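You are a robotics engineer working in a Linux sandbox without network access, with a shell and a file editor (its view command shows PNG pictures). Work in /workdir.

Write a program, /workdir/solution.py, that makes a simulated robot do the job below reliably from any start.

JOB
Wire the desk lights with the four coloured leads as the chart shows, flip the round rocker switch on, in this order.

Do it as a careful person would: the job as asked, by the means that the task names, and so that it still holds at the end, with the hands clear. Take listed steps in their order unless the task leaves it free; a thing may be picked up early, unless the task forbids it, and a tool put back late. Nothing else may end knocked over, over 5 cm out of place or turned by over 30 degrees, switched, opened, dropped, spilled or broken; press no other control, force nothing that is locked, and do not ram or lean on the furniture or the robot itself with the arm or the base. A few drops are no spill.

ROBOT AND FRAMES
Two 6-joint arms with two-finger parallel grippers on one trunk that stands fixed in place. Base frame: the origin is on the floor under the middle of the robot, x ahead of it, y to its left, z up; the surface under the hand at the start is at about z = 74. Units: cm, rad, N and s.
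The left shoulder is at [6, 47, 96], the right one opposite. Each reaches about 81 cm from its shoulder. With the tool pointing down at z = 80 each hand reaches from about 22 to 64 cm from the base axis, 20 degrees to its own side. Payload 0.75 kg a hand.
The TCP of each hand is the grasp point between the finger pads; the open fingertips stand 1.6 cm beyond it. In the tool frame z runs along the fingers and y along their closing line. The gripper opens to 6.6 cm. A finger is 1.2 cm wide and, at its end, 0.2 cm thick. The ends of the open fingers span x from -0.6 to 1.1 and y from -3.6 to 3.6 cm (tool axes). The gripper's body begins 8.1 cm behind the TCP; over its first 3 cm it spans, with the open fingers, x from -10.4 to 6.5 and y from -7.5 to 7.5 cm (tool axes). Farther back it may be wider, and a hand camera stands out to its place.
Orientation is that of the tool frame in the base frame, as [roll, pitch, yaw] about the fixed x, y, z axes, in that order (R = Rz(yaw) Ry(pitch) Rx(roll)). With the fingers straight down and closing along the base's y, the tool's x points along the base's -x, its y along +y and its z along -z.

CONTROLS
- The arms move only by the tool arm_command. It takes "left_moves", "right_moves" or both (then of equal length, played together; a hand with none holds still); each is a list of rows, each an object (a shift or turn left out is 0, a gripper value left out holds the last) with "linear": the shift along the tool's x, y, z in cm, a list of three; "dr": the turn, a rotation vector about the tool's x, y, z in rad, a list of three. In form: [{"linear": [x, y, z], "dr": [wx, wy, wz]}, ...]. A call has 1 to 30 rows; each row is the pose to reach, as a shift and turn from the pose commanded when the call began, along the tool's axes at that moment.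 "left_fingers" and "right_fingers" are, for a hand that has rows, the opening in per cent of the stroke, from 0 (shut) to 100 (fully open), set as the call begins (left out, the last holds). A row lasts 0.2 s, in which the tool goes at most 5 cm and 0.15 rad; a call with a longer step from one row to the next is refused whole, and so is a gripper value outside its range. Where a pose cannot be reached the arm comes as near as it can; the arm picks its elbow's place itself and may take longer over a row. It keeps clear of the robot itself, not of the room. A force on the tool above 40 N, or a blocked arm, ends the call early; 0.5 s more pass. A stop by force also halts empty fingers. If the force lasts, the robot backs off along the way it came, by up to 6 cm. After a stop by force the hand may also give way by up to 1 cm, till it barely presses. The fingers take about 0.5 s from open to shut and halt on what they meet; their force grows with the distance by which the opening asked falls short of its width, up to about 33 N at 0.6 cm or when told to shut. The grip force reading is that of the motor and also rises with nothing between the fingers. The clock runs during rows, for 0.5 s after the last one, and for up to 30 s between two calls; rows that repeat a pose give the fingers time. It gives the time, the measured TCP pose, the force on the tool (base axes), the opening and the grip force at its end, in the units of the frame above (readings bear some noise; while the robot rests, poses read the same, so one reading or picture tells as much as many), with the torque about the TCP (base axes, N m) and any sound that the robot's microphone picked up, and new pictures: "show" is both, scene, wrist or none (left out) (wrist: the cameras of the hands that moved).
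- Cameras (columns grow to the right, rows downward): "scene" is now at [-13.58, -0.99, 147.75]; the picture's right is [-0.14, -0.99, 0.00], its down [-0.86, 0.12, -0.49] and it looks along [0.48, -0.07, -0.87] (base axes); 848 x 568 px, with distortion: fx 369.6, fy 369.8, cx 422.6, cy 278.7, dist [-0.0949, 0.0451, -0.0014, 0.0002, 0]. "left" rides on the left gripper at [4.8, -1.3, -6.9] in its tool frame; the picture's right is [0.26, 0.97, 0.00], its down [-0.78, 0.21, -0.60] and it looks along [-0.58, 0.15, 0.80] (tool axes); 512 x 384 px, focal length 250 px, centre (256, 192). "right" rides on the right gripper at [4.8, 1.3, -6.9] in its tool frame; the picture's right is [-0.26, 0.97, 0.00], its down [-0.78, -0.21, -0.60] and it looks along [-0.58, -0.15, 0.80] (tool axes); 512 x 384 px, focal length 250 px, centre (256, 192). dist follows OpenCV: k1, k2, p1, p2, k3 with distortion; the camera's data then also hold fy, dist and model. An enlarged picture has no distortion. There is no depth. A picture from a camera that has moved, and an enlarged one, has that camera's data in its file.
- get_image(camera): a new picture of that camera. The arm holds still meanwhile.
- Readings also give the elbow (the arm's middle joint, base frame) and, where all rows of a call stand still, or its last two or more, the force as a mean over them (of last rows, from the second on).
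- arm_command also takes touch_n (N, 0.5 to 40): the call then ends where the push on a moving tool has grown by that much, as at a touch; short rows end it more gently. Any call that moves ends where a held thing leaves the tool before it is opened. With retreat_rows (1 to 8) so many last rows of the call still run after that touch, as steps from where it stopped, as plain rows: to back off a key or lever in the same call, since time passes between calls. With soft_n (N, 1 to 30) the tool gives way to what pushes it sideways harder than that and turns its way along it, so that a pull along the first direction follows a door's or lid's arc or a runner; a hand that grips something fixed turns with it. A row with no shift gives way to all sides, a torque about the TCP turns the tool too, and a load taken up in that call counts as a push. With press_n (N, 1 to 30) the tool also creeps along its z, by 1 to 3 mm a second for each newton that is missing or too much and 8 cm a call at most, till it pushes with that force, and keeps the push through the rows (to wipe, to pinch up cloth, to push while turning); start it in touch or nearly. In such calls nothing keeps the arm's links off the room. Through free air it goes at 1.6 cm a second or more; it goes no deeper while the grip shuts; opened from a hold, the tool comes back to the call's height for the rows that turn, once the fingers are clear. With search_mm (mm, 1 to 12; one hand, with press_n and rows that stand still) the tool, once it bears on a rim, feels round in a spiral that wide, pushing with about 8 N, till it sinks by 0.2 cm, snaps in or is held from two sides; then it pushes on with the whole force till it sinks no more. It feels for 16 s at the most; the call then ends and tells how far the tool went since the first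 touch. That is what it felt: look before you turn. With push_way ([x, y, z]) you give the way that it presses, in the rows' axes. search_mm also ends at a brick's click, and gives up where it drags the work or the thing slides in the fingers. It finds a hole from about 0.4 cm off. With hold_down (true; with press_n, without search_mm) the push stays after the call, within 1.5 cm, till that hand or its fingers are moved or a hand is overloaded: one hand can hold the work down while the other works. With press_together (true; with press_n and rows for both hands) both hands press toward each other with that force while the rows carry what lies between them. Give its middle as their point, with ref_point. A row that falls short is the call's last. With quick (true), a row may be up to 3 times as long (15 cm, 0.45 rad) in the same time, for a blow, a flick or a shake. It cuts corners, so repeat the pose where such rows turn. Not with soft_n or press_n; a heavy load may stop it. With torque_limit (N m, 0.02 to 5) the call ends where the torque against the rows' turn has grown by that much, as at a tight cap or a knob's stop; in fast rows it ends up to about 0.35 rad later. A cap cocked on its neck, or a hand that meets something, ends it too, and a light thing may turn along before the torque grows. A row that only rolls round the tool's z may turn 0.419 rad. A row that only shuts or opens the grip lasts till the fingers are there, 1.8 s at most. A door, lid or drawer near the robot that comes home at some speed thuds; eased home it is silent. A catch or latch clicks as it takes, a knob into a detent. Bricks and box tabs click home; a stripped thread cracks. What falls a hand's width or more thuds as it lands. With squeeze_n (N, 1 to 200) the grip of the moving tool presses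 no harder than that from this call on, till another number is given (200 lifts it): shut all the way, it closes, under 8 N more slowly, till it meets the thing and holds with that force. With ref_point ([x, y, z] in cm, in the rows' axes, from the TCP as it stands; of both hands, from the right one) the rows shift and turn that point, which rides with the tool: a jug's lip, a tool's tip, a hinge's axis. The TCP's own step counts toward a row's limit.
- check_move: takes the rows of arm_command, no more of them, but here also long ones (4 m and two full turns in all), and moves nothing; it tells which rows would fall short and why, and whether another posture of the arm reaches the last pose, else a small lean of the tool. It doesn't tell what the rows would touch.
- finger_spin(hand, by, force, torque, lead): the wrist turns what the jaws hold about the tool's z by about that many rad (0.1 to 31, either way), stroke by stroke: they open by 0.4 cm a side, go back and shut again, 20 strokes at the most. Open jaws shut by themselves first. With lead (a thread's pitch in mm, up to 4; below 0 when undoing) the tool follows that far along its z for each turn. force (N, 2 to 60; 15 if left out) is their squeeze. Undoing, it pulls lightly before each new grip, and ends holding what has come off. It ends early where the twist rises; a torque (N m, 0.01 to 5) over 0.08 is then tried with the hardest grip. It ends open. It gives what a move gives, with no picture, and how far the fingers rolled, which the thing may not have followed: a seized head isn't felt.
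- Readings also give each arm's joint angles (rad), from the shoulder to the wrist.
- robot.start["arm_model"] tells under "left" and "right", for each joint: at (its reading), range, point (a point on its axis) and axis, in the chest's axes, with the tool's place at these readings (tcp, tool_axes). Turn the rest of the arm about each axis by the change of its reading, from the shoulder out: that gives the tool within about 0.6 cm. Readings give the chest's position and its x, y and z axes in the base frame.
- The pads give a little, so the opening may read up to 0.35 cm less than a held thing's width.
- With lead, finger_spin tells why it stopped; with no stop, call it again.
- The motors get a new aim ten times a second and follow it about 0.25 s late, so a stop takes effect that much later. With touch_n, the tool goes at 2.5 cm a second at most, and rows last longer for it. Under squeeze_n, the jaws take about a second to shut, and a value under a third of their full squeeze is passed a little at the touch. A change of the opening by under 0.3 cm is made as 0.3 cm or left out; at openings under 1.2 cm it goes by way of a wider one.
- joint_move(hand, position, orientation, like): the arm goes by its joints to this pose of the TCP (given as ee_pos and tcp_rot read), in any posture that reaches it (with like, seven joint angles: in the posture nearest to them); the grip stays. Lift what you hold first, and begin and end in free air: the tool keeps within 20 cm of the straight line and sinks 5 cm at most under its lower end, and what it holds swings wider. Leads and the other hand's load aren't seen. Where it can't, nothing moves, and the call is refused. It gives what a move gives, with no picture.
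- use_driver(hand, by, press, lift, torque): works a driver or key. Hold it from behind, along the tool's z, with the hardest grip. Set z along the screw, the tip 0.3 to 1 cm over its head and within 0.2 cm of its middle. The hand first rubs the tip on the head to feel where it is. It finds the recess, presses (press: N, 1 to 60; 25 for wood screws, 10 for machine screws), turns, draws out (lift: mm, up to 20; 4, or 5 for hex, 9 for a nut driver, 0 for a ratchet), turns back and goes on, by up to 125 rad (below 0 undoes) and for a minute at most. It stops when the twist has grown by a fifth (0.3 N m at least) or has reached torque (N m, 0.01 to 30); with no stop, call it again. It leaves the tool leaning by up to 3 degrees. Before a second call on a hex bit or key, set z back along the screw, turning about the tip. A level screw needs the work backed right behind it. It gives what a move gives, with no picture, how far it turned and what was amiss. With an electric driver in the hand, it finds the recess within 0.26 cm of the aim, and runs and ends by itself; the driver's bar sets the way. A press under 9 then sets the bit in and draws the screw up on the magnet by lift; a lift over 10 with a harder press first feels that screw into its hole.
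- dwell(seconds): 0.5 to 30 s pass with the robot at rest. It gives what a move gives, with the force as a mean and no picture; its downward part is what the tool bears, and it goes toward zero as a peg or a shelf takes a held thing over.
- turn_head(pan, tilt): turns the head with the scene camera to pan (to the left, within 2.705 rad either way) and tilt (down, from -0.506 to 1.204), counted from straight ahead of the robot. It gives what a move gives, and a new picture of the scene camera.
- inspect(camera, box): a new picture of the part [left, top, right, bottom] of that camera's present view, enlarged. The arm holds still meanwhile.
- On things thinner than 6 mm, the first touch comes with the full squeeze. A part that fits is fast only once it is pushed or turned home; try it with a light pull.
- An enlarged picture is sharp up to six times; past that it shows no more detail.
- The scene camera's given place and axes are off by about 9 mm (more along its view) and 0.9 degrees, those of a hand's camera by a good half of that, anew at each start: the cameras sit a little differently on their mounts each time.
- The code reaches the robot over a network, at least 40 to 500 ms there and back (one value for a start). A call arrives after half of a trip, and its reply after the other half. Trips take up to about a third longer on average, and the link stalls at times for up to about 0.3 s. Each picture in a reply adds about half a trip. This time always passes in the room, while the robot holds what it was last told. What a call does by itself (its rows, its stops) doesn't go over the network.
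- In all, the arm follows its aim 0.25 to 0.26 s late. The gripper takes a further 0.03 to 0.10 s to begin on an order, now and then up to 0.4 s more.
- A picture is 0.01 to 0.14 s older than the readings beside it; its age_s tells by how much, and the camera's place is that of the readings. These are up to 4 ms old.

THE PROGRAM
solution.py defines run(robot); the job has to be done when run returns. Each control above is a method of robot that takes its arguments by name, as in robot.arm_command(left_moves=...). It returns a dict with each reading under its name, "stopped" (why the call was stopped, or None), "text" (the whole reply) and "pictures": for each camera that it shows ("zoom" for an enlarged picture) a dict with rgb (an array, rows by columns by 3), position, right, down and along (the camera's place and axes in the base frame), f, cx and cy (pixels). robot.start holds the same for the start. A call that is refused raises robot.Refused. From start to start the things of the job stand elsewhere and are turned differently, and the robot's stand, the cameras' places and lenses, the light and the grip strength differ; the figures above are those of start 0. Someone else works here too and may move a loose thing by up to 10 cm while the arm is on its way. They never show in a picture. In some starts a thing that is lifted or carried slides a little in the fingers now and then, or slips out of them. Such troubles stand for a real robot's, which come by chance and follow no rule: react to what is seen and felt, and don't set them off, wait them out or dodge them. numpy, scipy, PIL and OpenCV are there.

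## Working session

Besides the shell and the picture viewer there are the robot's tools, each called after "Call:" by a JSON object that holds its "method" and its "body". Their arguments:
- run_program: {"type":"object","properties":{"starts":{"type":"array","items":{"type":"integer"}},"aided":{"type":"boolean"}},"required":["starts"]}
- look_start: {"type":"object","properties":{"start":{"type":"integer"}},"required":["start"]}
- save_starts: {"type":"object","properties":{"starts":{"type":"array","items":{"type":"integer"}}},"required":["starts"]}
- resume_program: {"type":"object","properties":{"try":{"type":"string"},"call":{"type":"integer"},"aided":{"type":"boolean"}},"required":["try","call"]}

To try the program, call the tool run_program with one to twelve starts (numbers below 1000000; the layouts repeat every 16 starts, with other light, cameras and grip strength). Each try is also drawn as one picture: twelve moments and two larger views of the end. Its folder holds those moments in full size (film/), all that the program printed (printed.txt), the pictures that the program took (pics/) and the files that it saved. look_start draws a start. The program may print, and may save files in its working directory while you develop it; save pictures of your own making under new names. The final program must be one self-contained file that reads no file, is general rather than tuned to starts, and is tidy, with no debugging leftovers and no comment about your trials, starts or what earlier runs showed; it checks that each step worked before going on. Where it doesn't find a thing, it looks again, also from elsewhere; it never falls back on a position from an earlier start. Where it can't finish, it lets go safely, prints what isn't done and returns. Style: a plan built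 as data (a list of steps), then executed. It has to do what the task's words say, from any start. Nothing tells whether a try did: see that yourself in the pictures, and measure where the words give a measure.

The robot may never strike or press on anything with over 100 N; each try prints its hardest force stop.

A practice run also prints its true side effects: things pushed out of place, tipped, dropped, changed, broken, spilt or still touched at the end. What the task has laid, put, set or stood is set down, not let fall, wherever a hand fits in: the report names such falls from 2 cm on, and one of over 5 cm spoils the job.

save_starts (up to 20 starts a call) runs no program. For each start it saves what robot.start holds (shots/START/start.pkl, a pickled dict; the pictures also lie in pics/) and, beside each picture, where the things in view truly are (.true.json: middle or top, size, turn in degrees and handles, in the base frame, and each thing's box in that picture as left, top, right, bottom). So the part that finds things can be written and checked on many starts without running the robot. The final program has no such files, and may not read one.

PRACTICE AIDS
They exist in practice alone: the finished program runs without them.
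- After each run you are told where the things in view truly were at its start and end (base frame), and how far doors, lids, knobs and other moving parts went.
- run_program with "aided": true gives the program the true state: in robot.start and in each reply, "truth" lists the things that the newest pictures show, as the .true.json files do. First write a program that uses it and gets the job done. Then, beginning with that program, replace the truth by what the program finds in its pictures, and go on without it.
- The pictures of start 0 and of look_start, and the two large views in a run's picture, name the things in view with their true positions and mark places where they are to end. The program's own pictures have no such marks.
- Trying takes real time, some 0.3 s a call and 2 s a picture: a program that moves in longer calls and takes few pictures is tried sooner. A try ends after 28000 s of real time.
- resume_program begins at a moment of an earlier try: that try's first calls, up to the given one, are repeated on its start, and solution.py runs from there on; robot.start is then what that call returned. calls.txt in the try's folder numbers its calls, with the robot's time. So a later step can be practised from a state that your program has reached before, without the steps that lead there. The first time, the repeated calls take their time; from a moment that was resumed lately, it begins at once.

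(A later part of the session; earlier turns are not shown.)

```bash
cd /workdir && cat src/d_calib.py src/e_socket.py src/f_plug.py
```

```text
# --------------------------------------------------------------------------- calibration

def finger_mask(views):
    """The fingers are what stays dark in all of a hand's pictures."""
    level = cv2.GaussianBlur(np.percentile([v.grey for v in views], 70, axis=0), (0, 0), 0.8)
    dark, bright = np.percentile(level[250:], 15), np.median(level[:80])
    return cv2.morphologyEx((level < (dark + bright) / 2).astype(np.uint8), cv2.MORPH_OPEN, disc(1))


def finger_corners(mask):
    """The pixels of the two open fingers' outermost tip corners, left one first."""
    corners = []
    for inward in (1, -1):
        half = (columns - mask.shape[1] / 2) * inward < 0
        reach = (0.6 * inward * columns - rows)[half]
        tip = reach >= reach.max() - 1
        corners.append([columns[half][tip].mean() + inward, rows[half][tip].mean() - 1])
    return np.array(corners)


def track_features(views, hidden):
    """Rows of (view, track, x, y) for features that show in several views."""
    sift, matcher = cv2.SIFT_create(1500, contrastThreshold=0.02), cv2.BFMatcher()
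    spots, looks = [], []
    for view in views:
        free = 1 - cv2.dilate(hidden[view.camera], disc(4)) if view.camera in hidden else None
        keys, look = sift.detectAndCompute(view.grey, free)
        spots.append((np.array([k.pt for k in keys]).reshape(-1, 2) - 0.25 - view.centre) / view.f)
        looks.append(np.sqrt(look / look.sum(1, keepdims=True)) if len(keys) > 10 else None)
    first = np.cumsum([0] + [len(s) for s in spots])
    links = []
    for i, j in itertools.combinations(range(len(views)), 2):
        if looks[i] is None or looks[j] is None or views[j].camera == "scene" == views[i].camera:
            continue
        pairs = np.array([(m.queryIdx, m.trainIdx) for m, n in matcher.knnMatch(looks[i], looks[j], k=2)
                          if m.distance < 0.72 * n.distance])
        if len(pairs) >= 10:
            good = cv2.findEssentialMat(spots[i][pairs[:, 0]], spots[j][pairs[:, 1]], np.eye(3),
                                        cv2.RANSAC, 0.999, 0.004)[1]
            if good is not None and good.sum() >= 10:
                links.append(pairs[good.ravel() > 0] + [first[i], first[j]])
    if not links:
        raise Trouble("the hands' pictures share no features")
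    links = np.concatenate(links)
    graph = sparse.coo_matrix((np.ones(len(links)), links.T), shape=(first[-1],) * 2)
    track = connected_components(graph, directed=False)[1]
    owner = np.repeat(np.arange(len(views)), np.diff(first))
    spots, rows = np.concatenate(spots), []
    for members in (np.flatnonzero(track == t) for t in np.flatnonzero(np.bincount(track) >= 3)):
        if len(set(owner[members])) == len(members):
            rows.append(np.c_[owner[members], np.full(len(members), len(rows)), spots[members]])
    return np.concatenate(rows)


def calibrate(arms, head, views):
    """Bundle adjustment for both arms' joint offsets and all three cameras' mounts.

    Returns the number of features that fit, for each camera."""
    hidden = {a.name: finger_mask([v for v in views if v.camera == a.name]) for a in arms}
    seen = track_features(views, hidden)
    which, track, spot = seen[:, 0].astype(int), seen[:, 1].astype(int), seen[:, 2:]
    focal = np.array([min(v.f, 700) for v in views])[which]
    sight = unit(np.einsum("nij,nj->ni", np.array([v.axes for v in views])[which],
                           np.c_[spot, np.ones(len(spot))]))
    origin = np.array([v.place for v in views])[which]
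    points = np.array([meet(origin[track == t], sight[track == t]) for t in range(track.max() + 1)])
    points = np.clip(points, [35, -70, 65], [90, 70, 110])
    guess = points.copy()
    plain = views[-1]
    corners = {a.name: (finger_corners(hidden[a.name]) - plain.centre) / plain.f for a in arms}
    count = len(views)
    arm_spread = [0.012, 0.01, 0.01, 0.05, 0.04, 0.05] + [0.5] * 3 + [0.008] * 3
    spread = np.r_[arm_spread, arm_spread, [0.8] * 3, [0.015] * 3,
                   np.concatenate([[0.08] * 3 + [0.003] * 3 if v.joints is not None else [0.01] * 3 + [1e-4] * 3
                                   for v in views])]
    state = np.zeros(30 + 6 * count)

    def cameras(x):
        by_name = {a.name: (a, x[12 * k:12 * k + 12]) for k, a in enumerate(arms)}
        poses = [head.camera(v.told, x[24:30]) if v.joints is None
                 else by_name[v.camera][0].camera(v.joints, by_name[v.camera][1]) for v in views]
        own = x[30:].reshape(-1, 6)
        return np.array([p for p, _ in poses]) + own[:, :3], turn(own[:, 3:]) @ np.array([a for _, a in poses])

    def finger_misses(x):
        misses = []
        for k, arm in enumerate(arms):
            tips = FINGER_CORNER * [[1, -1, 1], [1, 1, 1]] - arm.mount[0] - x[12 * k + 6:12 * k + 9]
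            local = tips @ turn(x[12 * k + 9:12 * k + 12]) @ arm.mount[1]
            misses.append((local[:, :2] / local[:, 2:] - corners[arm.name]).ravel() * plain.f / 1.2)
        return np.concatenate(misses)

    for sweep in range(24):
        places, axes = cameras(state)
        tips = finger_misses(state)
        chain, tip_slope = np.zeros((6 * count, 30)), np.zeros((len(tips), len(state) + points.size))
        for k in range(30):
            nudged = state + 1e-5 * (np.arange(len(state)) == k)
            p, a = cameras(nudged)
            chain[:, k] = np.c_[p - places, turn_vector(a @ axes.transpose(0, 2, 1))].ravel() / 1e-5
            tip_slope[:, k] = (finger_misses(nudged) - tips) / 1e-5
        offset = points[track] - places[which]
        local = np.einsum("nji,nj->ni", axes[which], offset)
        local[:, 2] = np.maximum(local[:, 2], 2)
        miss = (local[:, :2] / local[:, 2:] - spot) * focal[:, None]
        size = np.linalg.norm(miss, axis=1)
        noise = max(0.6, 12 * 0.72 ** sweep)
        weight = 1 / np.sqrt(noise ** 2 + size ** 2)
        slope = np.concatenate([np.tile(np.eye(2), (len(spot), 1, 1)),
                                -(local[:, :2] / local[:, 2:])[:, :, None]], 2)
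        by_point = np.einsum("nij,nkj->nik", slope, axes[which]) * (focal * weight / local[:, 2])[:, None, None]
        by_camera = np.concatenate([-by_point, np.cross(by_point, offset[:, None, :])], 2)
        matrix = sparse.vstack([sparse.hstack([
            blocks(by_camera, which, count) @ sparse.hstack([sparse.csr_matrix(chain), sparse.eye(6 * count)]),
            blocks(by_point, track, len(points))]), sparse.csr_matrix(tip_slope)]).tocsr()
        prior = np.r_[spread, np.full(points.size, 30.0)] ** -2
        gradient = (matrix.T @ np.r_[(miss * weight[:, None]).ravel(), tips]
                    + prior * np.r_[state, (points - guess).ravel()])
        damping = np.r_[np.zeros(len(state)), np.full(points.size, 0.01)]
        change = spsolve((matrix.T @ matrix + sparse.diags(prior + damping)).tocsc(), -gradient)
        state += change[:len(state)]
        points += change[len(state):].reshape(-1, 3)

    for k, arm in enumerate(arms):
        arm.errors = state[12 * k:12 * k + 12]
        arm.aim = arm.pose()
    head.errors = state[24:30]
    for view, place, axis in zip(views, *cameras(state)):
        view.place, view.axes = place, axis
    names = np.array([v.camera for v in views])[which]
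    return {name: int(((names == name) & (size < 1.5)).sum()) for name in set(names.tolist())}


def blocks(values, index, count):
    """A sparse matrix with one block of values in each pair of rows."""
    n, _, width = values.shape
    return sparse.bsr_matrix((values, index, np.arange(n + 1)), shape=(2 * n, width * count)).tocsr()


# --------------------------------------------------------------------------- sockets

def socket_scores(flat, step):
    """How much each pixel of a head-on picture looks like a dark hole in a lighter rim."""
    flat = cv2.GaussianBlur(flat.astype(np.float32), (0, 0), 0.025 / step)
    inside = cv2.dilate(flat, disc(0.2 / step))
    rims = []
    reach = round(0.45 / step)
    for angle in np.linspace(0, 2 * math.pi, 16, endpoint=False):
        spoke = np.zeros((2 * reach + 1,) * 2, np.uint8)
        ends = [tuple(int(round(reach + r / step * t)) for t in (math.cos(angle), math.sin(angle)))
                for r in (0.28, 0.42)]
        rims.append(cv2.dilate(flat, cv2.line(spoke, *ends, 1), borderType=cv2.BORDER_REPLICATE))
    rim = np.min(rims, axis=0)
    return (rim - inside) / (rim + 10)


def socket_candidates(view, middle, normal, half_sizes, least=0.12):
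    """(point, score) of all that looks like a socket on an upright plane."""
    step = 0.03
    grid = plane_grid(middle, np.cross(UP, normal), UP, half_sizes, step)
    score = socket_scores(view.flatten(view.grey, grid), step)
    count, label = cv2.connectedComponents(cv2.dilate((score > least).astype(np.uint8), disc(3)))
    found = []
    for k in range(1, count):
        best = score[label == k].max()
        found.append((grid[(label == k) & (score > 0.6 * best)].mean(0), best))
    return found


def find_socket_row(views):
    """(rough place, view, pixel) of the sockets, from left to right."""
    level = np.array([0, 0, DESK_GUESS + SOCKET_HEIGHT])
    found = []
    for view in views:
        for point, score in socket_candidates(view, view.middle(level), AHEAD, (21, 17)):
            found.append((score, view, view.project(point)))
    spots = []
    for _, view, pixel in sorted(found, key=lambda f: -f[0]):
        point = view.on_plane(pixel, level)
        if all(np.linalg.norm(point - spot[0]) > 1.0 for spot in spots):
            spots.append((point, view, pixel))
    best = []
    for (a, *_), (b, *_) in itertools.combinations(spots, 2):
        normal = np.cross(unit(a - b), UP)
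        row = [s for s in spots if abs((s[0] - a) @ normal) < 0.35]
        if abs(normal[0]) > 0.85 and len(row) > len(best):
            best = row
    return sorted(best, key=lambda s: -s[0][1])


def place_socket(scout, pixel, views):
    """Where a socket seen in the scene is, from all the hands' views that show it, or None."""
    point = scout.on_plane(pixel, (DESK_GUESS + SOCKET_HEIGHT) * UP)
    origins, rays = [scout.place], [scout.ray(pixel)]
    for view in views:
        if view.camera != "scene" and view.shows(point, 15) and unit(point - view.place)[0] > 0.4:
            found = socket_candidates(view, point, AHEAD, (1.8, 1.8), 0.15)
            if found:
                origins.append(view.place)
                rays.append(unit(max(found, key=lambda f: f[1])[0] - view.place))
    while len(rays) > 2:
        point = meet(np.array(origins), np.array(rays))
        misses = np.linalg.norm(np.cross(point - origins, rays), axis=1)
        if misses.max() < 0.12:
            return point
        worst = 1 + misses[1:].argmax()
        del origins[worst], rays[worst]
    return None


def place_socket_row(row, views):
    """The sockets' places on one straight line, and the way into them."""
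    places = [place_socket(scout, pixel, views) for _, scout, pixel in row]
    known = np.array([p for p in places if p is not None])
    if len(known) < SOCKET_COUNT / 2:
        raise Trouble("the hands' cameras saw too few of the sockets")
    middle = known.mean(0)
    along = np.linalg.svd(known - middle)[2][0]
    inward = unit(np.cross(along * np.sign(along[1]), UP))
    sights = np.array([scout.on_plane(pixel, middle, inward) for _, scout, pixel in row])
    return middle + np.outer((sights - middle) @ along, along), inward


# --------------------------------------------------------------------------- plugs

@dataclass
class Plug:
    """The middle of a plug's body and its axes: x toward the barrel, z up."""
    colour: str
    place: np.ndarray
    axes: np.ndarray
    fit: float = 0.0

    @property
    def heading(self):
        return math.atan2(self.axes[1, 0], self.axes[0, 0])

    def point(self, ahead):
        return self.place + ahead * self.axes[:, 0]

    def box(self, along, across, up):
        """The corners of a box given by its ranges in the plug's own axes."""
        return self.place + np.array(list(itertools.product(along, across, up))) @ self.axes.T


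def plug_parts():
    """Points on the hulls of a plug's body, its relief and its barrel."""
    signs = np.array(list(itertools.product((-1, 1), repeat=3)))
    ways = unit(np.array(list(itertools.product((0, 1), repeat=3))[1:], float))
    body = signs[:, None] * (np.array([PLUG_LENGTH, PLUG_WIDTH, PLUG_WIDTH]) / 2 + PLUG_ROUNDING * (ways - 1))
    angles = np.linspace(0, 2 * math.pi, 12, endpoint=False)

    def ring(x, radius):
        return np.c_[np.full(12, x), radius * np.cos(angles), radius * np.sin(angles)]

    end = PLUG_LENGTH / 2
    return (body.reshape(-1, 3), np.r_[ring(-end, 0.45), ring(-end - RELIEF, 0.31)],
            np.r_[ring(end, 0.27), ring(end + BARREL - 0.1, 0.25)])


PLUG_PARTS = plug_parts()


def plug_hulls(view, place, axes):
    return [view.project(place + part @ axes.T) for part in PLUG_PARTS]


def outside_hull(corners, pixels):
    """How far pixels lie outside the hull of some corners."""
    hull = corners[cv2.convexHull(corners.astype(np.float32), returnPoints=False).ravel()]
    edges = np.roll(hull, -1, 0) - hull
    normals = np.c_[edges[:, 1], -edges[:, 0]] / np.maximum(np.linalg.norm(edges, axis=1), 1e-9)[:, None]
    return (pixels @ normals.T - (hull * normals).sum(1)).max(1)


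def colour_evidence(view, colour):
    """1 where a view shows the colour, 0 where something may hide it, else -1."""
    hiding = np.any([mask for name, mask in view.masks.items() if name != colour], axis=0) | view.hidden
    own = cv2.morphologyEx(view.masks[colour].astype(np.uint8), cv2.MORPH_CLOSE, disc(1.5)) > 0
    return np.where(own, 1, np.where(cv2.dilate(hiding.astype(np.uint8), disc(2)), 0, -1)).astype(np.float32)


def match_plug(view, colour, evidence, near, headings):
    """The plug lying flat near a point that best explains a view's colours."""
    scale, half, slack = 10, 42, 12
    shrink = scale / view.scale(near)
    origin = view.project(near)
    patch = cv2.warpAffine(evidence, np.c_[shrink * np.eye(2), half + slack - shrink * origin],
                           (2 * (half + slack) + 1,) * 2)
    best = Plug(colour, near, np.eye(3), -1)
    for heading in headings:
        body, relief, barrel = ((h - origin) * shrink + half for h in plug_hulls(view, near, rot_z(heading)))
        shape = fill_hull(fill_hull(np.zeros((2 * half + 1,) * 2, np.float32), relief, 2), body, 1)
        weights = fill_hull(-cv2.dilate(fill_hull(np.zeros_like(shape), body, 1), disc(4)), barrel, -2)
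        weights = np.where(shape > 0, shape, weights)
        scores = cv2.matchTemplate(patch, weights, cv2.TM_CCORR) / np.abs(weights).sum()
        _, score, _, where = cv2.minMaxLoc(scores)
        if score > best.fit:
            place = view.on_plane(origin + (np.array(where) - slack) / shrink, near)
            best = Plug(colour, place, rot_z(heading), score)
    return best


def plugs_in_view(view, colour, level, wanted):
    """All that looks like a plug of a colour with its middle at a level, where wanted(point) holds."""
    evidence = colour_evidence(view, colour)
    solid = cv2.morphologyEx((evidence > 0).astype(np.uint8), cv2.MORPH_CLOSE, disc(2))
    depth = cv2.distanceTransform(solid, cv2.DIST_L2, 3)
    found = []
    for _ in range(14):
        _, thickness, _, pixel = cv2.minMaxLoc(depth)
        near = view.on_plane(pixel, level * UP)
        scale = view.scale(near)
        if thickness < 0.34 * scale or scale <= 0:
            break
        cv2.circle(depth, pixel, round(max(thickness * 1.3, 0.9 * scale)), 0, -1)
        if wanted(near) and thickness < 1.9 * scale:
            found.append(match_plug(view, colour, evidence, near, np.radians(np.arange(0, 360, 10))))
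    return found


def distinct(plugs):
    """The best-fitting plugs that don't lie in each other's place."""
    kept = []
    for plug in sorted(plugs, key=lambda p: -p.fit):
        spine = np.array([plug.point(t) for t in (-0.8, 0, 0.8)])
        if all(np.linalg.norm(spine - other.point(t), axis=1).min() > 0.9 for other in kept for t in (-0.8, 0, 0.8)):
            kept.append(plug)
    return kept


def colour_edge(view, colour):
    """The pixels along which a colour borders on its background."""
    evidence = colour_evidence(view, colour)
    own = (evidence > 0).astype(np.uint8)
    contours = [c[:, 0] for c in cv2.findContours(own, cv2.RETR_EXTERNAL, cv2.CHAIN_APPROX_NONE)[0]]
    edge = np.concatenate(contours) if contours else np.zeros((0, 2), int)
    doubtful = cv2.dilate(np.pad(evidence[1:-1, 1:-1] == 0, 1, constant_values=True).astype(np.uint8), disc(1))
    return edge[doubtful[edge[:, 1], edge[:, 0]] == 0].astype(float)


def refine_plug(plug, views, spread):
    """Fits a plug's outline to its colour's edges.

    spread tells how far it may shift along and turn about each of its own axes."""
    spread = np.array(spread, float)
    edges = [(view, colour_edge(view, plug.colour)) for view in views if view.shows(plug.place)]

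    def posed(x):
        return plug.place + plug.axes @ (x[:3] * spread[:3]), plug.axes @ turn(x[3:] * spread[3:])

    def gaps(x, view, pixels):
        body, relief, _ = plug_hulls(view, *posed(x))
        return (np.minimum(outside_hull(body, pixels), outside_hull(relief, pixels)) + 0.5) / view.scale(plug.place)

    def misses(x, chosen, noise):
        gap = np.concatenate([gaps(x, view, pixels) for view, pixels in chosen]) / noise
        return np.r_[0.5 * gap / (1 + gap ** 2) ** 0.35, x]

    x, share = np.zeros(6), 0.0
    for reach in (0.5, 0.2, 0.1):
        chosen = [(view, edge[np.abs(gaps(x, view, edge)) < reach]) for view, edge in edges]
        chosen = [(view, pixels[::max(1, round(view.scale(plug.place) / 12))]) for view, pixels in chosen]
        if sum(len(pixels) for _, pixels in chosen) < 20:
            return Plug(plug.colour, plug.place, plug.axes, 0.0)
        x = least_squares(misses, x, args=(chosen, reach / 5), max_nfev=12).x
    place, axes = posed(x)
    for view, _ in edges:
        evidence = colour_evidence(view, plug.colour)[view.region(place + PLUG_PARTS[0] @ axes.T)]
        share += (evidence > 0).sum() / max(1, (evidence != 0).sum()) / len(edges)
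    return Plug(plug.colour, place, axes, share)


def landing_for(view, plug, rank):
    """How far behind a plug's middle the fingers can come down, and whether a cable lies over its front."""
    outline = view.region(plug.place + PLUG_PARTS[0] @ plug.axes.T) | view.region(
        plug.place + PLUG_PARTS[1] @ plug.axes.T)
    own = cv2.dilate(outline.astype(np.uint8), disc(0.12 * view.scale(plug.place))) > 0
    busy = np.any(list(view.masks.values()), axis=0) & ~own

    def load(along, across):
        return (busy & view.region(plug.box(along, across, (-0.6, 0.6)))).sum() / view.scale(plug.place) ** 2

    costs = {back: 0.03 * abs(back) + sum(load((-back - 0.7, -back + 0.6), (side, 1.4 * side)) for side in (1, -1))
             for back in (0, -0.3, 0.5, 1.2, 1.8, 2.4, 3.0, 3.6)}
    ranked = sorted(costs, key=costs.get)
    covered = load((-0.3, PLUG_LENGTH / 2 + BARREL), (-1.2, 1.2)) > 0.15
    return ranked[rank], covered


def cable_stretches(colour, own, others, source):
    """Bare, straight bits of a cable, laid out like plugs; those some 6 cm from a source come first."""
    near, apart, stretches = KDTree(own), KDTree(others), []
    for point in own[::15]:
        points = own[near.query_ball_point(point, 1.3)]
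        spread, ways = np.linalg.eigh(np.cov(points[:, :2].T)) if len(points) > 10 else ([1, 1], None)
        if spread[0] < 0.05 and spread[1] > 0.3:
            cost = abs(np.linalg.norm(point - source) - 6) + 4 * max(0, 2 - apart.query(point)[0])
            stretches += [(cost, Plug(colour, points.mean(0), rot_z(math.atan2(*(side * ways[::-1, 1])))))
                          for side in np.sign(ways[0, 1]) * np.array([1, -1])]
    return [stretch for _, stretch in sorted(stretches, key=lambda s: s[0])]
```

```bash
cd /workdir && cat src/g_panel.py src/h_desk.py; cat tmp/dev.py tmp/trace.py tmp/sl.sh tmp/strip.py; ls; ls tries 2>/dev/null | tail -20
```

```text
# --------------------------------------------------------------------------- chart and switch

def chart_colours(view, point):
    """The colours of the chart's plug symbols from left to right, or None.

    The chart draws the sockets in the order in which they stand."""
    names = list(view.masks)
    labels = sum((k + 1) * view.masks[name].astype(int) for k, name in enumerate(names))
    scale, votes = view.scale(point), []
    for row in labels:
        runs = [(label, len(list(run))) for label, run in itertools.groupby(row.tolist())]
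        colours = tuple(names[label - 1] for label, length in runs if label and 0.25 < length / scale < 2)
        if sorted(colours) == sorted(2 * names):
            votes.append(colours)
    best = max(set(votes), key=votes.count, default=None)
    return best if votes.count(best) > 0.6 * scale else None


def find_rocker(view, middle, inward, half_sizes):
    """The middle of the round rocker on a level plane and the way to its ON side, or None."""
    step, left = 0.05, np.cross(UP, inward)
    grid = plane_grid(middle, left, inward, half_sizes, step)
    flat = view.flatten(view.grey, grid).astype(np.float32)
    reach = round(1.7 / step)
    radius = np.hypot(*np.mgrid[-reach:reach + 1, -reach:reach + 1]) * step
    pattern = np.clip((radius - ROCKER_RADIUS) / step, 0, 1).astype(np.float32)
    contrast = cv2.matchTemplate(flat, pattern, cv2.TM_CCOEFF_NORMED)
    _, score, _, (column, row) = cv2.minMaxLoc(contrast)
    if score < 0.75:
        return None
    centre = grid[row + reach, column + reach]
    label_lengths = {}
    for side in (1, -1):
        label = view.flatten(view.grey, plane_grid(centre + 2.75 * side * left, left, inward, (1.25, 0.5), step))
        ink = np.flatnonzero(label.min(0) < 0.65 * np.median(label))
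        label_lengths[side] = np.ptp(ink) if len(ink) else math.inf
    return centre, min(label_lengths, key=label_lengths.get) * left       # "ON" is shorter than "OFF"


def lamps_lit(before, after, middle, inward):
    """How many patches on top of the boxes have lit up between two views."""
    step = 0.2
    grid = plane_grid(middle, np.cross(UP, inward), inward, (48, 5), step)
    dark, bright = (view.flatten(view.rgb.min(2), grid).astype(np.float32) for view in (before, after))
    lit = cv2.morphologyEx((bright - dark > 10).astype(np.uint8), cv2.MORPH_OPEN, disc(0.6 / step))
    return cv2.connectedComponents(lit)[0] - 1


# --------------------------------------------------------------------------- the desk

@dataclass
class Survey:
    """What the cameras show of the leads."""
    loose: list         # plugs that lie on the desk
    gaps: dict          # for each socket with its plug in it, how far that stands out
    cables: dict        # for each colour, points of the desk that its lead covers

    def others(self, colour):
        return np.concatenate([points for name, points in self.cables.items() if name != colour] + [np.zeros((1, 3))])


class Desk:
    """Finds out where the sockets, the leads and the switch are."""

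    def __init__(self, arms, head):
        self.arms, self.head = arms, head
        self.casts = {}
        self.scouting, self.row = [], []
        self.colours = self.sockets = self.inward = None

    def paint(self, view):
        view.masks = colour_masks(view, self.casts[view.camera])
        return view

    def clear_view(self, attempt=0):
        for arm in self.arms:
            arm.park()

    def find_sockets(self, attempt):
        self.head.face(0.0, 0.85 - 0.05 * attempt)
        ahead, side = [(53, 0), (47, 9), (61, -9)][attempt % 3]
        self.scouting = [self.head.look(np.array([ahead, side + y, DESK_GUESS + SOCKET_HEIGHT]), CLOSE_SPAN)
                         for y in (30, -2, -34, 62, -66)[:5 if attempt else 3]]
        self.casts["scene"] = colour_cast(self.scouting)
        self.row = find_socket_row(self.scouting)
        if len(self.row) != SOCKET_COUNT:
            raise Trouble(f"{len(self.row)} sockets seen")

    def read_chart(self, attempt):
        point = np.mean([spot[0] for spot in self.row], axis=0) + [15, (0, 12, -12)[attempt % 3], 11]
        view = self.paint(self.head.look(point, 76 if attempt else 60))
        self.colours = chart_colours(view, point)
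        if self.colours is None:
            raise Trouble("the chart's plug symbols were not made out")
        self.scouting.append(view)

    def calibrate(self, attempt):
        """Has each hand look over its half of the boxes, and works out where the hands truly are."""
        views = list(self.scouting)
        for arm, (end, *_) in zip(self.arms, (self.row[0], self.row[-1])):
            stations = CALIBRATION_POSES if attempt % 2 == 0 else CALIBRATION_POSES[::-1]
            for y, (back, height, yaw, pitch) in zip(np.linspace(end[1], -3 * arm.side, len(stations)), stations):
                arm.move(np.array([end[0] - back, y, DESK_GUESS + height, rad(yaw) * arm.side, rad(pitch), 0]),
                         opening=STROKE)
                views.append(arm.look())
            arm.park()
            self.casts[arm.name] = colour_cast(views[-len(stations):])
        support = calibrate(self.arms, self.head, views)
        if min(support.get(name, 0) for name in self.casts) < 50:
            raise Trouble("too few features agree between the cameras")
        self.sockets, self.inward = place_socket_row(self.row, views)

    def ends(self, colour):
        """The two sockets of a lead, the left one first."""
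        return [socket for socket, name in enumerate(self.colours) if name == colour]

    def level(self, point):
        """The desk's height near a point."""
        return np.interp(point[1], self.sockets[::-1, 1], self.sockets[::-1, 2]) - SOCKET_HEIGHT

    def room(self, point):
        """How far a point is in front of the boxes."""
        return (self.sockets.mean(0) - point) @ self.inward

    def lying(self, colour, back, y):
        """A plug on the desk that points at the boxes from some way in front of them."""
        place = np.array([self.sockets[:, 0].mean() - back, y, 0])
        return Plug(colour, place + (self.level(place) + PLUG_WIDTH / 2) * UP, np.eye(3))

    def seated(self, socket, gap=0.0, roll=0.0):
        """A plug on a socket's axis, its body a gap away from the box."""
        return Plug(self.colours[socket], self.sockets[socket] - (PLUG_LENGTH / 2 + gap) * self.inward,
                    rot_z(math.atan2(self.inward[1], self.inward[0])) @ rot_x(roll))

    def views(self):
        """Yields more and more views of the desk: from the head first, then from the hands."""
        self.clear_view()
        face, _, level = self.sockets.mean(0) - SOCKET_HEIGHT * UP
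        for spots in SURVEY_SPOTS:
            yield [self.head.look(np.array([face - back, y, level]), CLOSE_SPAN) for back, y in spots]
        for arm in self.arms:
            views = []
            for y in (30, 8):
                arm.move(np.array([29, y * arm.side, level + 15, 0, rad(-25), 0]), step=4.0)
                views.append(arm.look())
            arm.park()
            yield views

    def survey(self, colours):
        """Looks the desk over for the plugs of some colours; widens the search where one is missing."""
        middle, views, found = self.sockets.mean(0) - SOCKET_HEIGHT * UP, [], []
        for fresh in self.views():
            views += map(self.paint, fresh)
            found += [plug for view in fresh for colour in colours for plug in plugs_in_view(
                view, colour, self.level(view.middle(middle)) + PLUG_WIDTH / 2, lambda p: self.room(p) > 0.5)]
            gaps = {socket: gap for colour in colours for socket in self.ends(colour)
                    if (gap := self.gap_at(socket, views)) is not None}
            loose = []
            for colour in colours:
                seated = [self.seated(socket, gaps[socket]) for socket in self.ends(colour) if socket in gaps]
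                loose += distinct([p for p in found if p.colour == colour and p.fit > 0.4
                                   and not self.mistaken(p, seated, views[0])])[:2 - len(seated)]
            if len(loose) + len(gaps) == 2 * len(colours):
                break
        cables = {colour: np.concatenate([
            view.on_plane(np.argwhere(view.masks[colour])[::12, ::-1], middle + 0.3 * UP)
            for view in views if view.camera == "scene"]) for colour in HUES}
        return Survey(loose, gaps, {colour: points[(self.room(points) > 0) & (np.abs(points[:, 1]) < 62)]
                                    for colour, points in cables.items()})

    def mistaken(self, plug, seated, view):
        """Whether what seems to lie on the desk is really a plug in its socket, or part of a box."""
        return self.room(plug.place) < 0.6 or any(
            np.linalg.norm(view.on_plane(view.project(other.place), plug.place) - plug.place) < 1.6
            for other in seated)

    def gap_at(self, socket, views):
        """How far the right plug stands out of a socket, or None if it is not in it."""
        guess = self.seated(socket, 0.15)
        views = [view for view in views if view.shows(guess.box((-2.4, 1.5), (-1, 1), (0,))).all()]
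        front = guess.box((0.2, 0.9), (-0.4, 0.4), (0.2,))
        if not views or views[0].masks[guess.colour][views[0].region(front)].mean() < 0.3:
            return None
        plug = refine_plug(guess, views[:1], (0.5, 0.15, 0.02, 0.3, 0.03, 0.05))
        return self.room(plug.place) - PLUG_LENGTH / 2 if plug.fit > 0.7 else None

    def box_tops(self):
        """The middle of the top of the row of boxes."""
        return self.sockets.mean(0) + (BOX_HEIGHT - SOCKET_HEIGHT) * UP + 4 * self.inward

    def find_switch(self):
        for aside in (0, 25, -25):
            spot = self.box_tops() + aside * LEFT
            if found := find_rocker(self.head.look(spot, CLOSE_SPAN), spot, self.inward, (16, 4)):
                return found
        raise Trouble("the rocker was not seen")




# ---- development harness
import pickle as _pk, os as _os, time as _time
np.set_printoptions(precision=2, suppress=True, linewidth=200)
REPLAY = None
class _Rec:
    def __init__(s, robot):
        s._r = robot; s.start = robot.start; s.Refused = robot.Refused; s.n = 0; s.old = []
        if REPLAY:
            with open(f'/workdir/runs/{REPLAY[0]}/calls.pkl', 'rb') as f: s.old = [_pk.load(f) for _ in range(REPLAY[1] + 1)]
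            s.start = s._dec(s.old[0][2])
        s.f = open('calls.pkl', 'wb'); s._keep('start', {}, s.start)
        _os.makedirs('dbg', exist_ok=True)
    def _dec(s, r):
        return dict(r, pictures={c: dict(p, rgb=cv2.imdecode(p['rgb'], -1)) for c, p in r['pictures'].items()})
    def _keep(s, name, kw, r):
        d = dict(r); d['pictures'] = {c: dict(p, rgb=cv2.imencode('.png', p['rgb'])[1]) for c, p in (r.get('pictures') or {}).items()}
        _pk.dump((name, kw, d), s.f); s.f.flush()
    def __getattr__(s, name):
        def call(**kw):
            if s.n + 1 < len(s.old):
                assert s.old[s.n + 1][0] == name, (s.n + 1, name, s.old[s.n + 1][0])
                r = s._dec(s.old[s.n + 1][2])
            else: r = getattr(s._r, name)(**kw)
            s.n += 1; s._keep(name, kw, r); s.t = r.get('time_s', getattr(s, 't', 0))
            if r.get('stopped'): print(f'   [call {s.n}] STOP', r['stopped'][:250])
            for l in r['text'].split('\n'):
                if 'out of reach' in l or 'sound' in l or 'heard' in l: print(f'   [call {s.n}]', l[:170])
            return r
        return call
def _d(x):
    if isinstance(x, Plug): return f'<{x.colour} {x.place} {np.degrees(x.heading):.0f} fit {x.fit:.2f}>'
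    if isinstance(x, Arm): return x.name
    if isinstance(x, Survey): return f'{" ".join(map(_d, x.loose))} gaps ' + str({k: round(float(v), 2) for k, v in x.gaps.items()})
    if isinstance(x, (float, np.floating)): return f'{x:.2f}'
    if isinstance(x, (View, list)): return '..'
    return str(x)
_R = [None]
def _wrap(owner, name, pre=None, post=None):
    f = getattr(owner, name) if owner else globals()[name]
    def g(*a, **k):
        if pre: print(f'[{_R[0].n}]', name, pre(*a, **k))
        r = f(*a, **k)
        if post: print(f'[{_R[0].n}]  ', name, '->', post(r, *a, **k))
        return r
    if owner: setattr(owner, name, g)
    else: globals()[name] = g
_args = lambda s, *a, **k: ' '.join(map(_d, a))
for _n in ('pick', 'insert', 'lay_down', 'switch_on', 'push_home'): _wrap(Job, _n, _args)
_wrap(Job, 'hoist', lambda s, a, o, t: f'{a.name} over {o[:2]} tail {t[:2]}')
_wrap(Desk, 'survey', None, lambda r, *a: _d(r))
_wrap(Job, 'choose_order', None, lambda r, s, *a: (s.order, s.desk.sockets[[0, -1]].ravel()))
_wrap(None, 'calibrate', None, lambda r, *a: r)
_wrap(None, 'landing_for', None, lambda r, v, p, a: f'{_d(p)} {r[0]} {r[1]}')
_wrap(Job, 'measure_hold', None, lambda r, s, arm: f'{s.held[arm].place} pitch {np.degrees(math.atan2(s.held[arm].axes[2, 0], -s.held[arm].axes[0, 0])):.1f}')
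_wrap(Arm, 'grip', None, lambda r, s, o: f'{o} width {s.width()} miss {s.miss()}')
_wrap(Arm, 'seek', lambda s, w, n: f'{n} miss {s.miss()} pose {np.degrees(s.aim[3:]).round()}', lambda r, s, *a: f"{r} went {s.reply.get(f'the {s.name} tool went since the first touch')} pose {np.degrees(s.aim[3:]).round()} t {s.reply['time_s']}")
_wrap(Arm, 'yielding', lambda s, f, t: f"{np.linalg.norm(f):.0f} after {s.reply[f'{s.name}_force']} tip {s.tool()[0] + s.tool()[1] @ t} pose {np.degrees(s.pose()[3:]).round()}")
_wrap(Arm, 'push', None, lambda r, s, p, t, *a: f"{r} {s.reply[f'{s.name}_force']} tip {s.tool()[0] + s.tool()[1] @ t}")
_wrap(Job, 'tug', lambda s, c, sv: c)
_wrap(None, 'lamps_lit', None, lambda r, *a: r)
class _Late(Exception): pass
_sv = Desk.survey
def _limited(s, c):
    if _R[0].t > LIMIT: raise _Late('time limit of the trial')
    return _sv(s, c)
Desk.survey = _limited; LIMIT = 1000
_run = run
def run(robot):
    _R[0] = _Rec(robot); t = _time.time()
    import sys, traceback
    out = sys.stdout; sys.stdout = open('log.txt', 'w', buffering=1)
    try: _run(_R[0])
    except Exception: traceback.print_exc(file=sys.stdout)
    finally: sys.stdout = out
    L = open('log.txt').read().split('\n')
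    print(*[l[:150] for l in L if l.startswith(('Trying', 'Not done', 'The lights')) or 'Error' in l][-8:], f'real {_time.time() - t:.0f}', sep='\n')
#!/bin/bash
# short log
sed -e 's/; the commanded pose is now the measured one//; s/(the readings are from after the stop)//; s/stopped in row [0-9]* ([a-z]* hand): //; s/np\.//g; s/  */ /g; s/the force on the tool passed its limit at//; s/from the left//; s/ 7[45]\.[0-9]* *\]/]/g; s/{.force.: 22, .search_mm.: \(.\)}/s\1/' /workdir/runs/$1/log.txt | grep -v 'heard: snap\|grip -> 2.4\|it sank and bears\|plug_in . 0\|is_home -> True' | cut -c1-${2:-150}
# strip.py RUN [calls...]: top-down mosaics of the surveys in which something changed
exec(open('/workdir/tmp/lib.py').read())
import re
run=sys.argv[1]; calls=load(run); log=open(f'runs/{run}/log.txt').read()
step=float(os.environ.get('STEP',0.19)); lo=int(sys.argv[2]) if len(sys.argv)>2 else 0; hi=int(sys.argv[3]) if len(sys.argv)>3 else 10**6
I=[i for i,(n,kw,r) in enumerate(calls) if n=='inspect' and kw['camera']=='scene' and i>55]
groups=[]
for i in I:
    if groups and groups[-1][-1]==i-1: groups[-1].append(i)
    else: groups.append([i])
ims=[]; last=None
for g in groups:
    if not lo<=g[0]<=hi: continue
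    V=[View(dec(calls[i][2])['pictures']['zoom'],'scene') for i in g]
    if len(V)<3: continue
    grid=plane_grid(np.array([38,-1,74.5]),-LEFT,-AHEAD,(45,18),step); im=np.zeros(grid.shape,np.uint8)
    for v in V[::-1]:
        m=v.shows(grid,2); im[m]=v.flatten(bgr(v),grid)[m]
    if last is not None and (np.abs(im.astype(int)-last).max(2)*(im.min(2)>0)*(last.min(2)>0)>45).mean()<float(os.environ.get('TH',0.008)): continue
    last=im.copy(); im=cv2.convertScaleAbs(im,alpha=160/np.median(im[im>0]))
    cv2.putText(im,str(g[0]),(3,im.shape[0]-8),0,0.55,(255,255,255),2); ims.append(im)
print(len(ims)); mont(ims[:int(os.environ.get('N',18))],'tmp/o.png',int(os.environ.get('C',3)))
build.sh
pics
runs
shots
solution.py
src
start0
tmp
```

```bash
cd /workdir && ls runs | tail -14; for r in $(ls runs | grep '^017'); do echo == $r; grep -h 'Trying\|STOP\|thud\|ended early' runs/$r/log.txt | cut -c1-170; done
```

```text
013_start0
013_start7
014_start0
015_start0
016_start0
016_start12
016_start14
016_start7
017_start1
017_start10
017_start3
017_start4
017_start5
017_start8
== 017_start1
   [call 112] STOP stopped in row 5 (left hand): it sank and bears again, or is held from two sides; the commanded pose is now the measured one
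   [call 127] STOP stopped in row 5 (left hand): the force on the tool passed its limit at 40 N (the readings are from after the stop); the commanded pose is now the meas
Trying to wire the blue lead: stopped in row 5 (left hand): the force on the tool passed its limit at 40 N (the readings are from after the stop); the commanded pose is n
   [call 151] STOP stopped in row 5 (left hand): it sank and bears again, or is held from two sides; the commanded pose is now the measured one
   [call 182] STOP stopped in row 5 (right hand): it sank and bears again, or is held from two sides; the commanded pose is now the measured one
   [call 209] STOP stopped in row 5 (right hand): it sank and bears again, or is held from two sides; the commanded pose is now the measured one
   [call 242] STOP stopped in row 5 (left hand): it sank and bears again, or is held from two sides; the commanded pose is now the measured one
   [call 266] STOP stopped in row 5 (right hand): it sank and bears again, or is held from two sides; the commanded pose is now the measured one
Trying to wire the green lead: the green plug sits askew in the fingers
   [call 333] STOP stopped in row 5 (right hand): it sank and bears again, or is held from two sides; the commanded pose is now the measured one
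   [call 359] STOP stopped in row 5 (left hand): it sank and bears again, or is held from two sides; the commanded pose is now the measured one
== 017_start10
Trying to wire the blue lead: the blue plug sits askew in the fingers
   [call 162] STOP stopped in row 5 (left hand): it sank and bears again, or is held from two sides; the commanded pose is now the measured one
Trying to wire the blue lead: the blue plug sits askew in the fingers
   [call 189] STOP stopped in row 1 (left hand): the force on the tool passed its limit at 43 N (the readings are from after the stop); the commanded pose is now the meas
   [call 213] STOP stopped in row 5 (left hand): it sank and bears again, or is held from two sides; the commanded pose is now the measured one
   [call 245] STOP stopped in row 5 (right hand): it sank and bears again, or is held from two sides; the commanded pose is now the measured one
   [call 315] STOP stopped in row 5 (right hand): it sank and bears again, or is held from two sides; the commanded pose is now the measured one
   [call 375] STOP stopped in row 5 (left hand): it sank and bears again, or is held from two sides; the commanded pose is now the measured one
== 017_start3
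   [call 91] STOP stopped in row 5 (left hand): it sank and bears again, or is held from two sides; the commanded pose is now the measured one
   [call 115] STOP stopped in row 5 (left hand): it sank and bears again, or is held from two sides; the commanded pose is now the measured one
   [call 146] STOP stopped in row 5 (left hand): it sank and bears again, or is held from two sides; the commanded pose is now the measured one
   [call 170] STOP stopped in row 5 (right hand): it sank and bears again, or is held from two sides; the commanded pose is now the measured one
   [call 203] STOP stopped in row 5 (left hand): it sank and bears again, or is held from two sides; the commanded pose is now the measured one
   [call 229] STOP stopped in row 5 (left hand): it sank and bears again, or is held from two sides; the commanded pose is now the measured one
   [call 289] STOP stopped in row 5 (left hand): it sank and bears again, or is held from two sides; the commanded pose is now the measured one
== 017_start4
   [call 112] STOP stopped in row 5 (left hand): it sank and bears again, or is held from two sides; the commanded pose is now the measured one
   [call 136] STOP stopped in row 5 (left hand): it sank and bears again, or is held from two sides; the commanded pose is now the measured one
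   [call 198] STOP stopped in row 5 (right hand): it sank and bears again, or is held from two sides; the commanded pose is now the measured one
   [call 222] STOP stopped in row 5 (right hand): it sank and bears again, or is held from two sides; the commanded pose is now the measured one
   [call 255] STOP stopped in row 5 (left hand): it sank and bears again, or is held from two sides; the commanded pose is now the measured one
   [call 279] STOP stopped in row 5 (right hand): it sank and bears again, or is held from two sides; the commanded pose is now the measured one
   [call 310] STOP stopped in row 5 (right hand): it sank and bears again, or is held from two sides; the commanded pose is now the measured one
   [call 334] STOP stopped in row 5 (left hand): it sank and bears again, or is held from two sides; the commanded pose is now the measured one
== 017_start5
   [call 89] STOP stopped in row 5 (left hand): it sank and bears again, or is held from two sides; the commanded pose is now the measured one
   [call 113] STOP stopped in row 5 (right hand): it sank and bears again, or is held from two sides; the commanded pose is now the measured one
   [call 135] heard: thud
   [call 175] STOP stopped in row 5 (left hand): it sank and bears again, or is held from two sides; the commanded pose is now the measured one
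   [call 201] STOP stopped in row 5 (left hand): it sank and bears again, or is held from two sides; the commanded pose is now the measured one
   [call 232] STOP stopped in row 5 (right hand): it sank and bears again, or is held from two sides; the commanded pose is now the measured one
   [call 302] STOP stopped in row 1 (right hand): the force on the tool passed its limit at 40 N (the readings are from after the stop); the commanded pose is now the mea
   [call 346] STOP stopped in row 5 (right hand): it sank and bears again, or is held from two sides; the commanded pose is now the measured one
== 017_start8
   [call 91] STOP stopped in row 5 (left hand): it sank and bears again, or is held from two sides; the commanded pose is now the measured one
   [call 117] STOP stopped in row 5 (left hand): it sank and bears again, or is held from two sides; the commanded pose is now the measured one
   [call 170] STOP stopped in row 5 (left hand): it sank and bears again, or is held from two sides; the commanded pose is now the measured one
Trying to wire the red lead: the plug did not snap in
   [call 214] STOP stopped in row 5 (right hand): it sank and bears again, or is held from two sides; the commanded pose is now the measured one
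   [call 243] STOP stopped in row 5 (right hand): it sank and bears again, or is held from two sides; the commanded pose is now the measured one
   [call 276] STOP stopped in row 5 (left hand): it sank and bears again, or is held from two sides; the commanded pose is now the measured one
   [call 316] STOP stopped in row 5 (left hand): it sank and bears again, or is held from two sides; the commanded pose is now the measured one
   [call 352] STOP stopped in row 5 (right hand): it sank and bears again, or is held from two sides; the commanded pose is now the measured one
   [call 381] STOP stopped in row 5 (left hand): it sank and bears again, or is held from two sides; the commanded pose is now the measured one
Trying to flip the rocker switch on: the lamps did not light up
```

```bash
cd /workdir && r=$(ls runs | grep '^017' | sed -n 5p); echo $r; tmp/sl.sh $r 140 | head -150
```

```text
017_start5
[57] calibrate -> {'scene': 241, 'left': 666, 'right': 402}
[66] survey -> <red [47.01 13.17] -10 fit 0.89> <red [45.75 6.92] -10 fit 0.87> <yellow [42.46 20.98] -20 fit 0.90> <yellow [40.13 15.07] -2
[66] choose_order -> (('yellow', 'blue', 'green', 'red'), array([ 53.31, 26.88, 75.75, 52.83, -41.94,]))
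[69] survey -> <yellow [42.46 20.98] -20 fit 0.90> <yellow [40.18 15.08] -20 fit 0.77> gaps {}
[69] pick left <yellow [42.46 20.98] -20 fit 0.90> 0.35
[71] landing_for -> <yellow [42.35 20.95] -22 fit 0.97> 0 False
[76] grip -> 0 width 1.3 miss [-0.18 0.17 -0.09]
[77] hoist left over [36.82 19.37] tail [ 37.6 -12.94]
[80] insert left 2
[84] measure_hold -> [0.04 0. 1.22] pitch 18.0
[88] seek 4 miss [-0.05 -0.02 0. ] pose [-0. 18. 0.]
[89] seek -> True went [0.79, 0.07, 0.02] pose [-1. 16. 1.] t 146.2
[97] survey -> <yellow [ 34.8 -10.77] -70 fit 0.88> gaps {2: -0.09}
[97] pick right <yellow [ 34.8 -10.77] -70 fit 0.88> 0.35
[99] landing_for -> <yellow [ 34.66 -10.84] -72 fit 0.97> 0 False
[104] grip -> 0 width 1.3 miss [ 0.32 -0.09 -0.07]
[105] insert right 4
[108] measure_hold -> [-0.07 -0. 1.23] pitch 18.4
[112] seek 4 miss [-0.03 0.11 0.08] pose [-0. 18. 0.]
[113] seek -> False went [0.6, -0.03, 0.02] pose [ 0. 15. -1.] t 183.4
[113] yielding 12 after [-0.3, -1.1, -0.1] tip [53.44 -5.12] pose [ 0. 15. -1.]
[115] push -> True [7.3, 5.8, -12.3] tip [53.8 -5.23 76.06]
[123] survey -> gaps {2: -0.09, 4: -0.16}
[126] survey -> <blue [ 40.96 -14.79] 40 fit 0.88> <blue [ 44.62 -19.9] 40 fit 0.87> gaps {}
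[126] pick right <blue [ 40.96 -14.79] 40 fit 0.88> 0.35
[128] landing_for -> <blue [ 41.01 -14.65] 36 fit 0.97> 0 False
[133] grip -> 0 width 1.29 miss [-0.25 0.09 -0.07]
[134] hoist right over [ 38.63 -20.46] tail [42.1 9.56]
 [call 135] heard: thud
[137] lay_down right <blue [ 41.04 -14.79] 0 fit 0.00>
[142] grip -> 4.8 width 4.82 miss [-0.03 0.01 -0.06]
[149] survey -> <blue [39.92 3.29] 50 fit 0.92> <blue [ 42.77 -16.05] 0 fit 0.86> gaps {}
[149] pick left <blue [39.92 3.29] 50 fit 0.92> 0.35
[151] landing_for -> <blue [39.79 3.3] 51 fit 0.97> 0 False
[156] grip -> 0 width 1.3 miss [ 0.01 0.06 -0.03]
[157] hoist left over [ 38.16 -10.36] tail [46.6 18.56]
[160] insert left 0
[164] measure_hold -> [-0.04 0. 1.24] pitch 19.2
[170] measure_hold -> [-0.04 0. 1.26] pitch 18.5
[174] seek 4 miss [ 0.01 -0.06 0.02] pose [-0. 18. 0.]
[175] seek -> False went [0.63, 0.04, 0.14] pose [-1. 17. 1.] t 329.6
[175] yielding 12 after [-3.4, 1.7, 5.2] tip [53.59 26.85] pose [-1. 17. 1.]
[177] push -> True [-5.7, 2.6, -4.6] tip [53.73 26.87]
[185] survey -> <blue [38.24 24.9] -10 fit 0.88> gaps {0: -0.16}
[185] pick left <blue [38.24 24.9] -10 fit 0.88> 0.35
[187] landing_for -> <blue [38.05 24.9] -6 fit 0.99> 0 False
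[192] grip -> 0 width 1.3 miss [-0.18 -0.1 -0.12]
[193] insert left 1
[196] measure_hold -> [0.06 0. 1.11] pitch 21.8
[200] seek 4 miss [0.08 0.02 0.06] pose [-0. 22. 0.]
[201] seek -> True went [0.83, 0.11, -0.06] pose [-1. 19. 1.] t 369.7
[209] survey -> gaps {0: -0.14, 1: 0.02}
[212] survey -> <green [ 39.29 -22.58] 20 fit 0.89> <green [ 37.33 -39.72] -20 fit 0.84> gaps {}
[212] pick right <green [ 39.29 -22.58] 20 fit 0.89> 0.26
[214] landing_for -> <green [ 39.26 -22.57] 21 fit 0.95> 0 False
[219] grip -> 0 width 1.3 miss [-0.13 0.24 -0.06]
[220] hoist right over [ 35.48 -31.18] tail [45.1 5.06]
[223] insert right 6
[227] measure_hold -> [-0.08 -0. 1.2 ] pitch 16.2
[231] seek 4 miss [-0.02 -0.03 0.05] pose [-0. 16. 0.]
[232] seek -> True went [0.89, -0.13, 0.22] pose [ 3. 13. -2.] t 453.6
[240] survey -> <green [41.76 1.48] 60 fit 0.86> gaps {6: -0.14}
[240] pick left <green [41.76 1.48] 60 fit 0.86> 0.09
[242] landing_for -> <green [41.65 1.57] 65 fit 0.94> 0 False
[247] grip -> 0 width 1.3 miss [ 0.14 -0.03 0.2 ]
[248] insert left 3
[251] measure_hold -> [-0.01 0. 0.96] pitch 8.7
[255] seek 4 miss [-0.17 -0.06 -0.1 ] pose [-0. 9. -8.]
 [call 256] left hand out of reach, approached as far as the arm can: row 5 (row 5: joint 2 at its end (1 is at the shoulder); short by 0.0 
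[257] seek -> False went None pose [-3. 5. -5.] t 507.0
[257] yielding 12 after [0.0, 0.9, 5.8] tip [53.78 4.07] pose [-3. 5. -5.]
[258] yielding 17 after [-15.2, 3.3, -2.2] tip [53.76 4.07] pose [-2. 10. -8.]
[259] yielding 22 after [-18.2, 3.0, -1.6] tip [53.88 4.07] pose [-1. 10. -8.]
[261] push -> True [-2.4, 1.3, 1.6] tip [53.79 4.05]
[269] survey -> gaps {3: 0.15, 6: -0.08}
[272] survey -> <red [45.72 6.92] -10 fit 0.87> <red [47.02 13.2] -10 fit 0.70> gaps {}
[272] pick left <red [45.72 6.92] -10 fit 0.87> 0.35
[274] landing_for -> <red [45.74 6.93] -12 fit 0.97> 0 False
[279] grip -> 0 width 1.3 miss [-0.2 0.15 -0.01]
[280] hoist left over [38.95 10.26] tail [ 34.6 -14.44]
[283] lay_down left <red [45.1 6.92] 0 fit 0.00>
[288] grip -> 4.8 width 4.79 miss [-0.17 0.17 -0.16]
[295] survey -> <red [ 30.53 -14.82] -70 fit 0.90> <red [45.51 7.84] 10 fit 0.84> gaps {}
[295] pick right <red [ 30.53 -14.82] -70 fit 0.90> 0.35
[297] landing_for -> <red [ 30.34 -14.88] -68 fit 0.97> 0 False
 [call 302] STOP  40 N 
[302] grip -> 0 width 1.32 miss [0. 0. 0.]
[303] hoist right over [33.65 -0.75] tail [ 46.6 -41.44]
[307] insert right 5
[311] measure_hold -> [-0.15 -0. 1.28] pitch 18.3
[315] seek 4 miss [-0.06 -0.03 -0.06] pose [-0. 18. 0.]
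[317] seek -> False went None pose [ 1. 15. -1.] t 661.9
[317] yielding 12 after [-1.5, -1.0, 6.4] tip [ 53.27 -11.55] pose [ 1. 15. -1.]
[318] yielding 17 after [-8.7, 2.9, -1.4] tip [ 53.29 -11.62] pose [ 0. 19. -1.]
[319] yielding 22 after [-15.4, -0.2, 2.7] tip [ 53.36 -11.69] pose [ 0. 18. -1.]
[320] yielding 27 after [-16.5, 2.5, -4.3] tip [ 53.43 -11.66] pose [ 0. 19. -1.]
[322] push -> True [0.6, -0.1, -2.9] tip [ 53.63 -11.63]
[330] survey -> <red [ 35.02 -38.23] -70 fit 0.90> gaps {5: 0.09}
[330] pick right <red [ 35.02 -38.23] -70 fit 0.90> 0.26
[332] landing_for -> <red [ 34.73 -38.26] -71 fit 0.98> 0 False
[337] grip -> 0 width 1.29 miss [ 0.34 -0.01 -0.16]
[338] insert right 7
[341] measure_hold -> [-0.09 -0. 1.19] pitch 11.7
[345] seek 4 miss [-0.02 0.04 -0.01] pose [-0. 12. 0.]
[346] seek -> False went [0.8, -0.04, 0.29] pose [1. 9. 0.] t 714.0
[346] yielding 12 after [-1.5, 0.2, 1.0] tip [ 53.15 -41.92] pose [1. 9. 0.]
[348] push -> True [-3.5, -0.6, -9.5] tip [ 53.35 -41.91 76.03]
[356] survey -> gaps {5: 0.09, 7: -0.12}
[359] survey -> gaps {5: 0.09, 7: -0.12, 2: -0.07, 4: -0.1, 3: 0.11, 6: -0.06, 0: -0.14, 1: -0.02}
[359] switch_on 0
[364] grip -> 0 width 0.0 miss [ 0.1 -0.02 0.13]
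[369] yielding 6 after [-0.1, 0.1, 2.5] tip [57.03 -9.16 78.92] pose [37. 36. -0.]
 [call 370] heard: click, click
[371] push -> True [-2.9, -2.9, 7.1] tip [57.1 -9.33 78.7 ]
[376] lamps_lit -> 2
The lights are wired and switched on.
```

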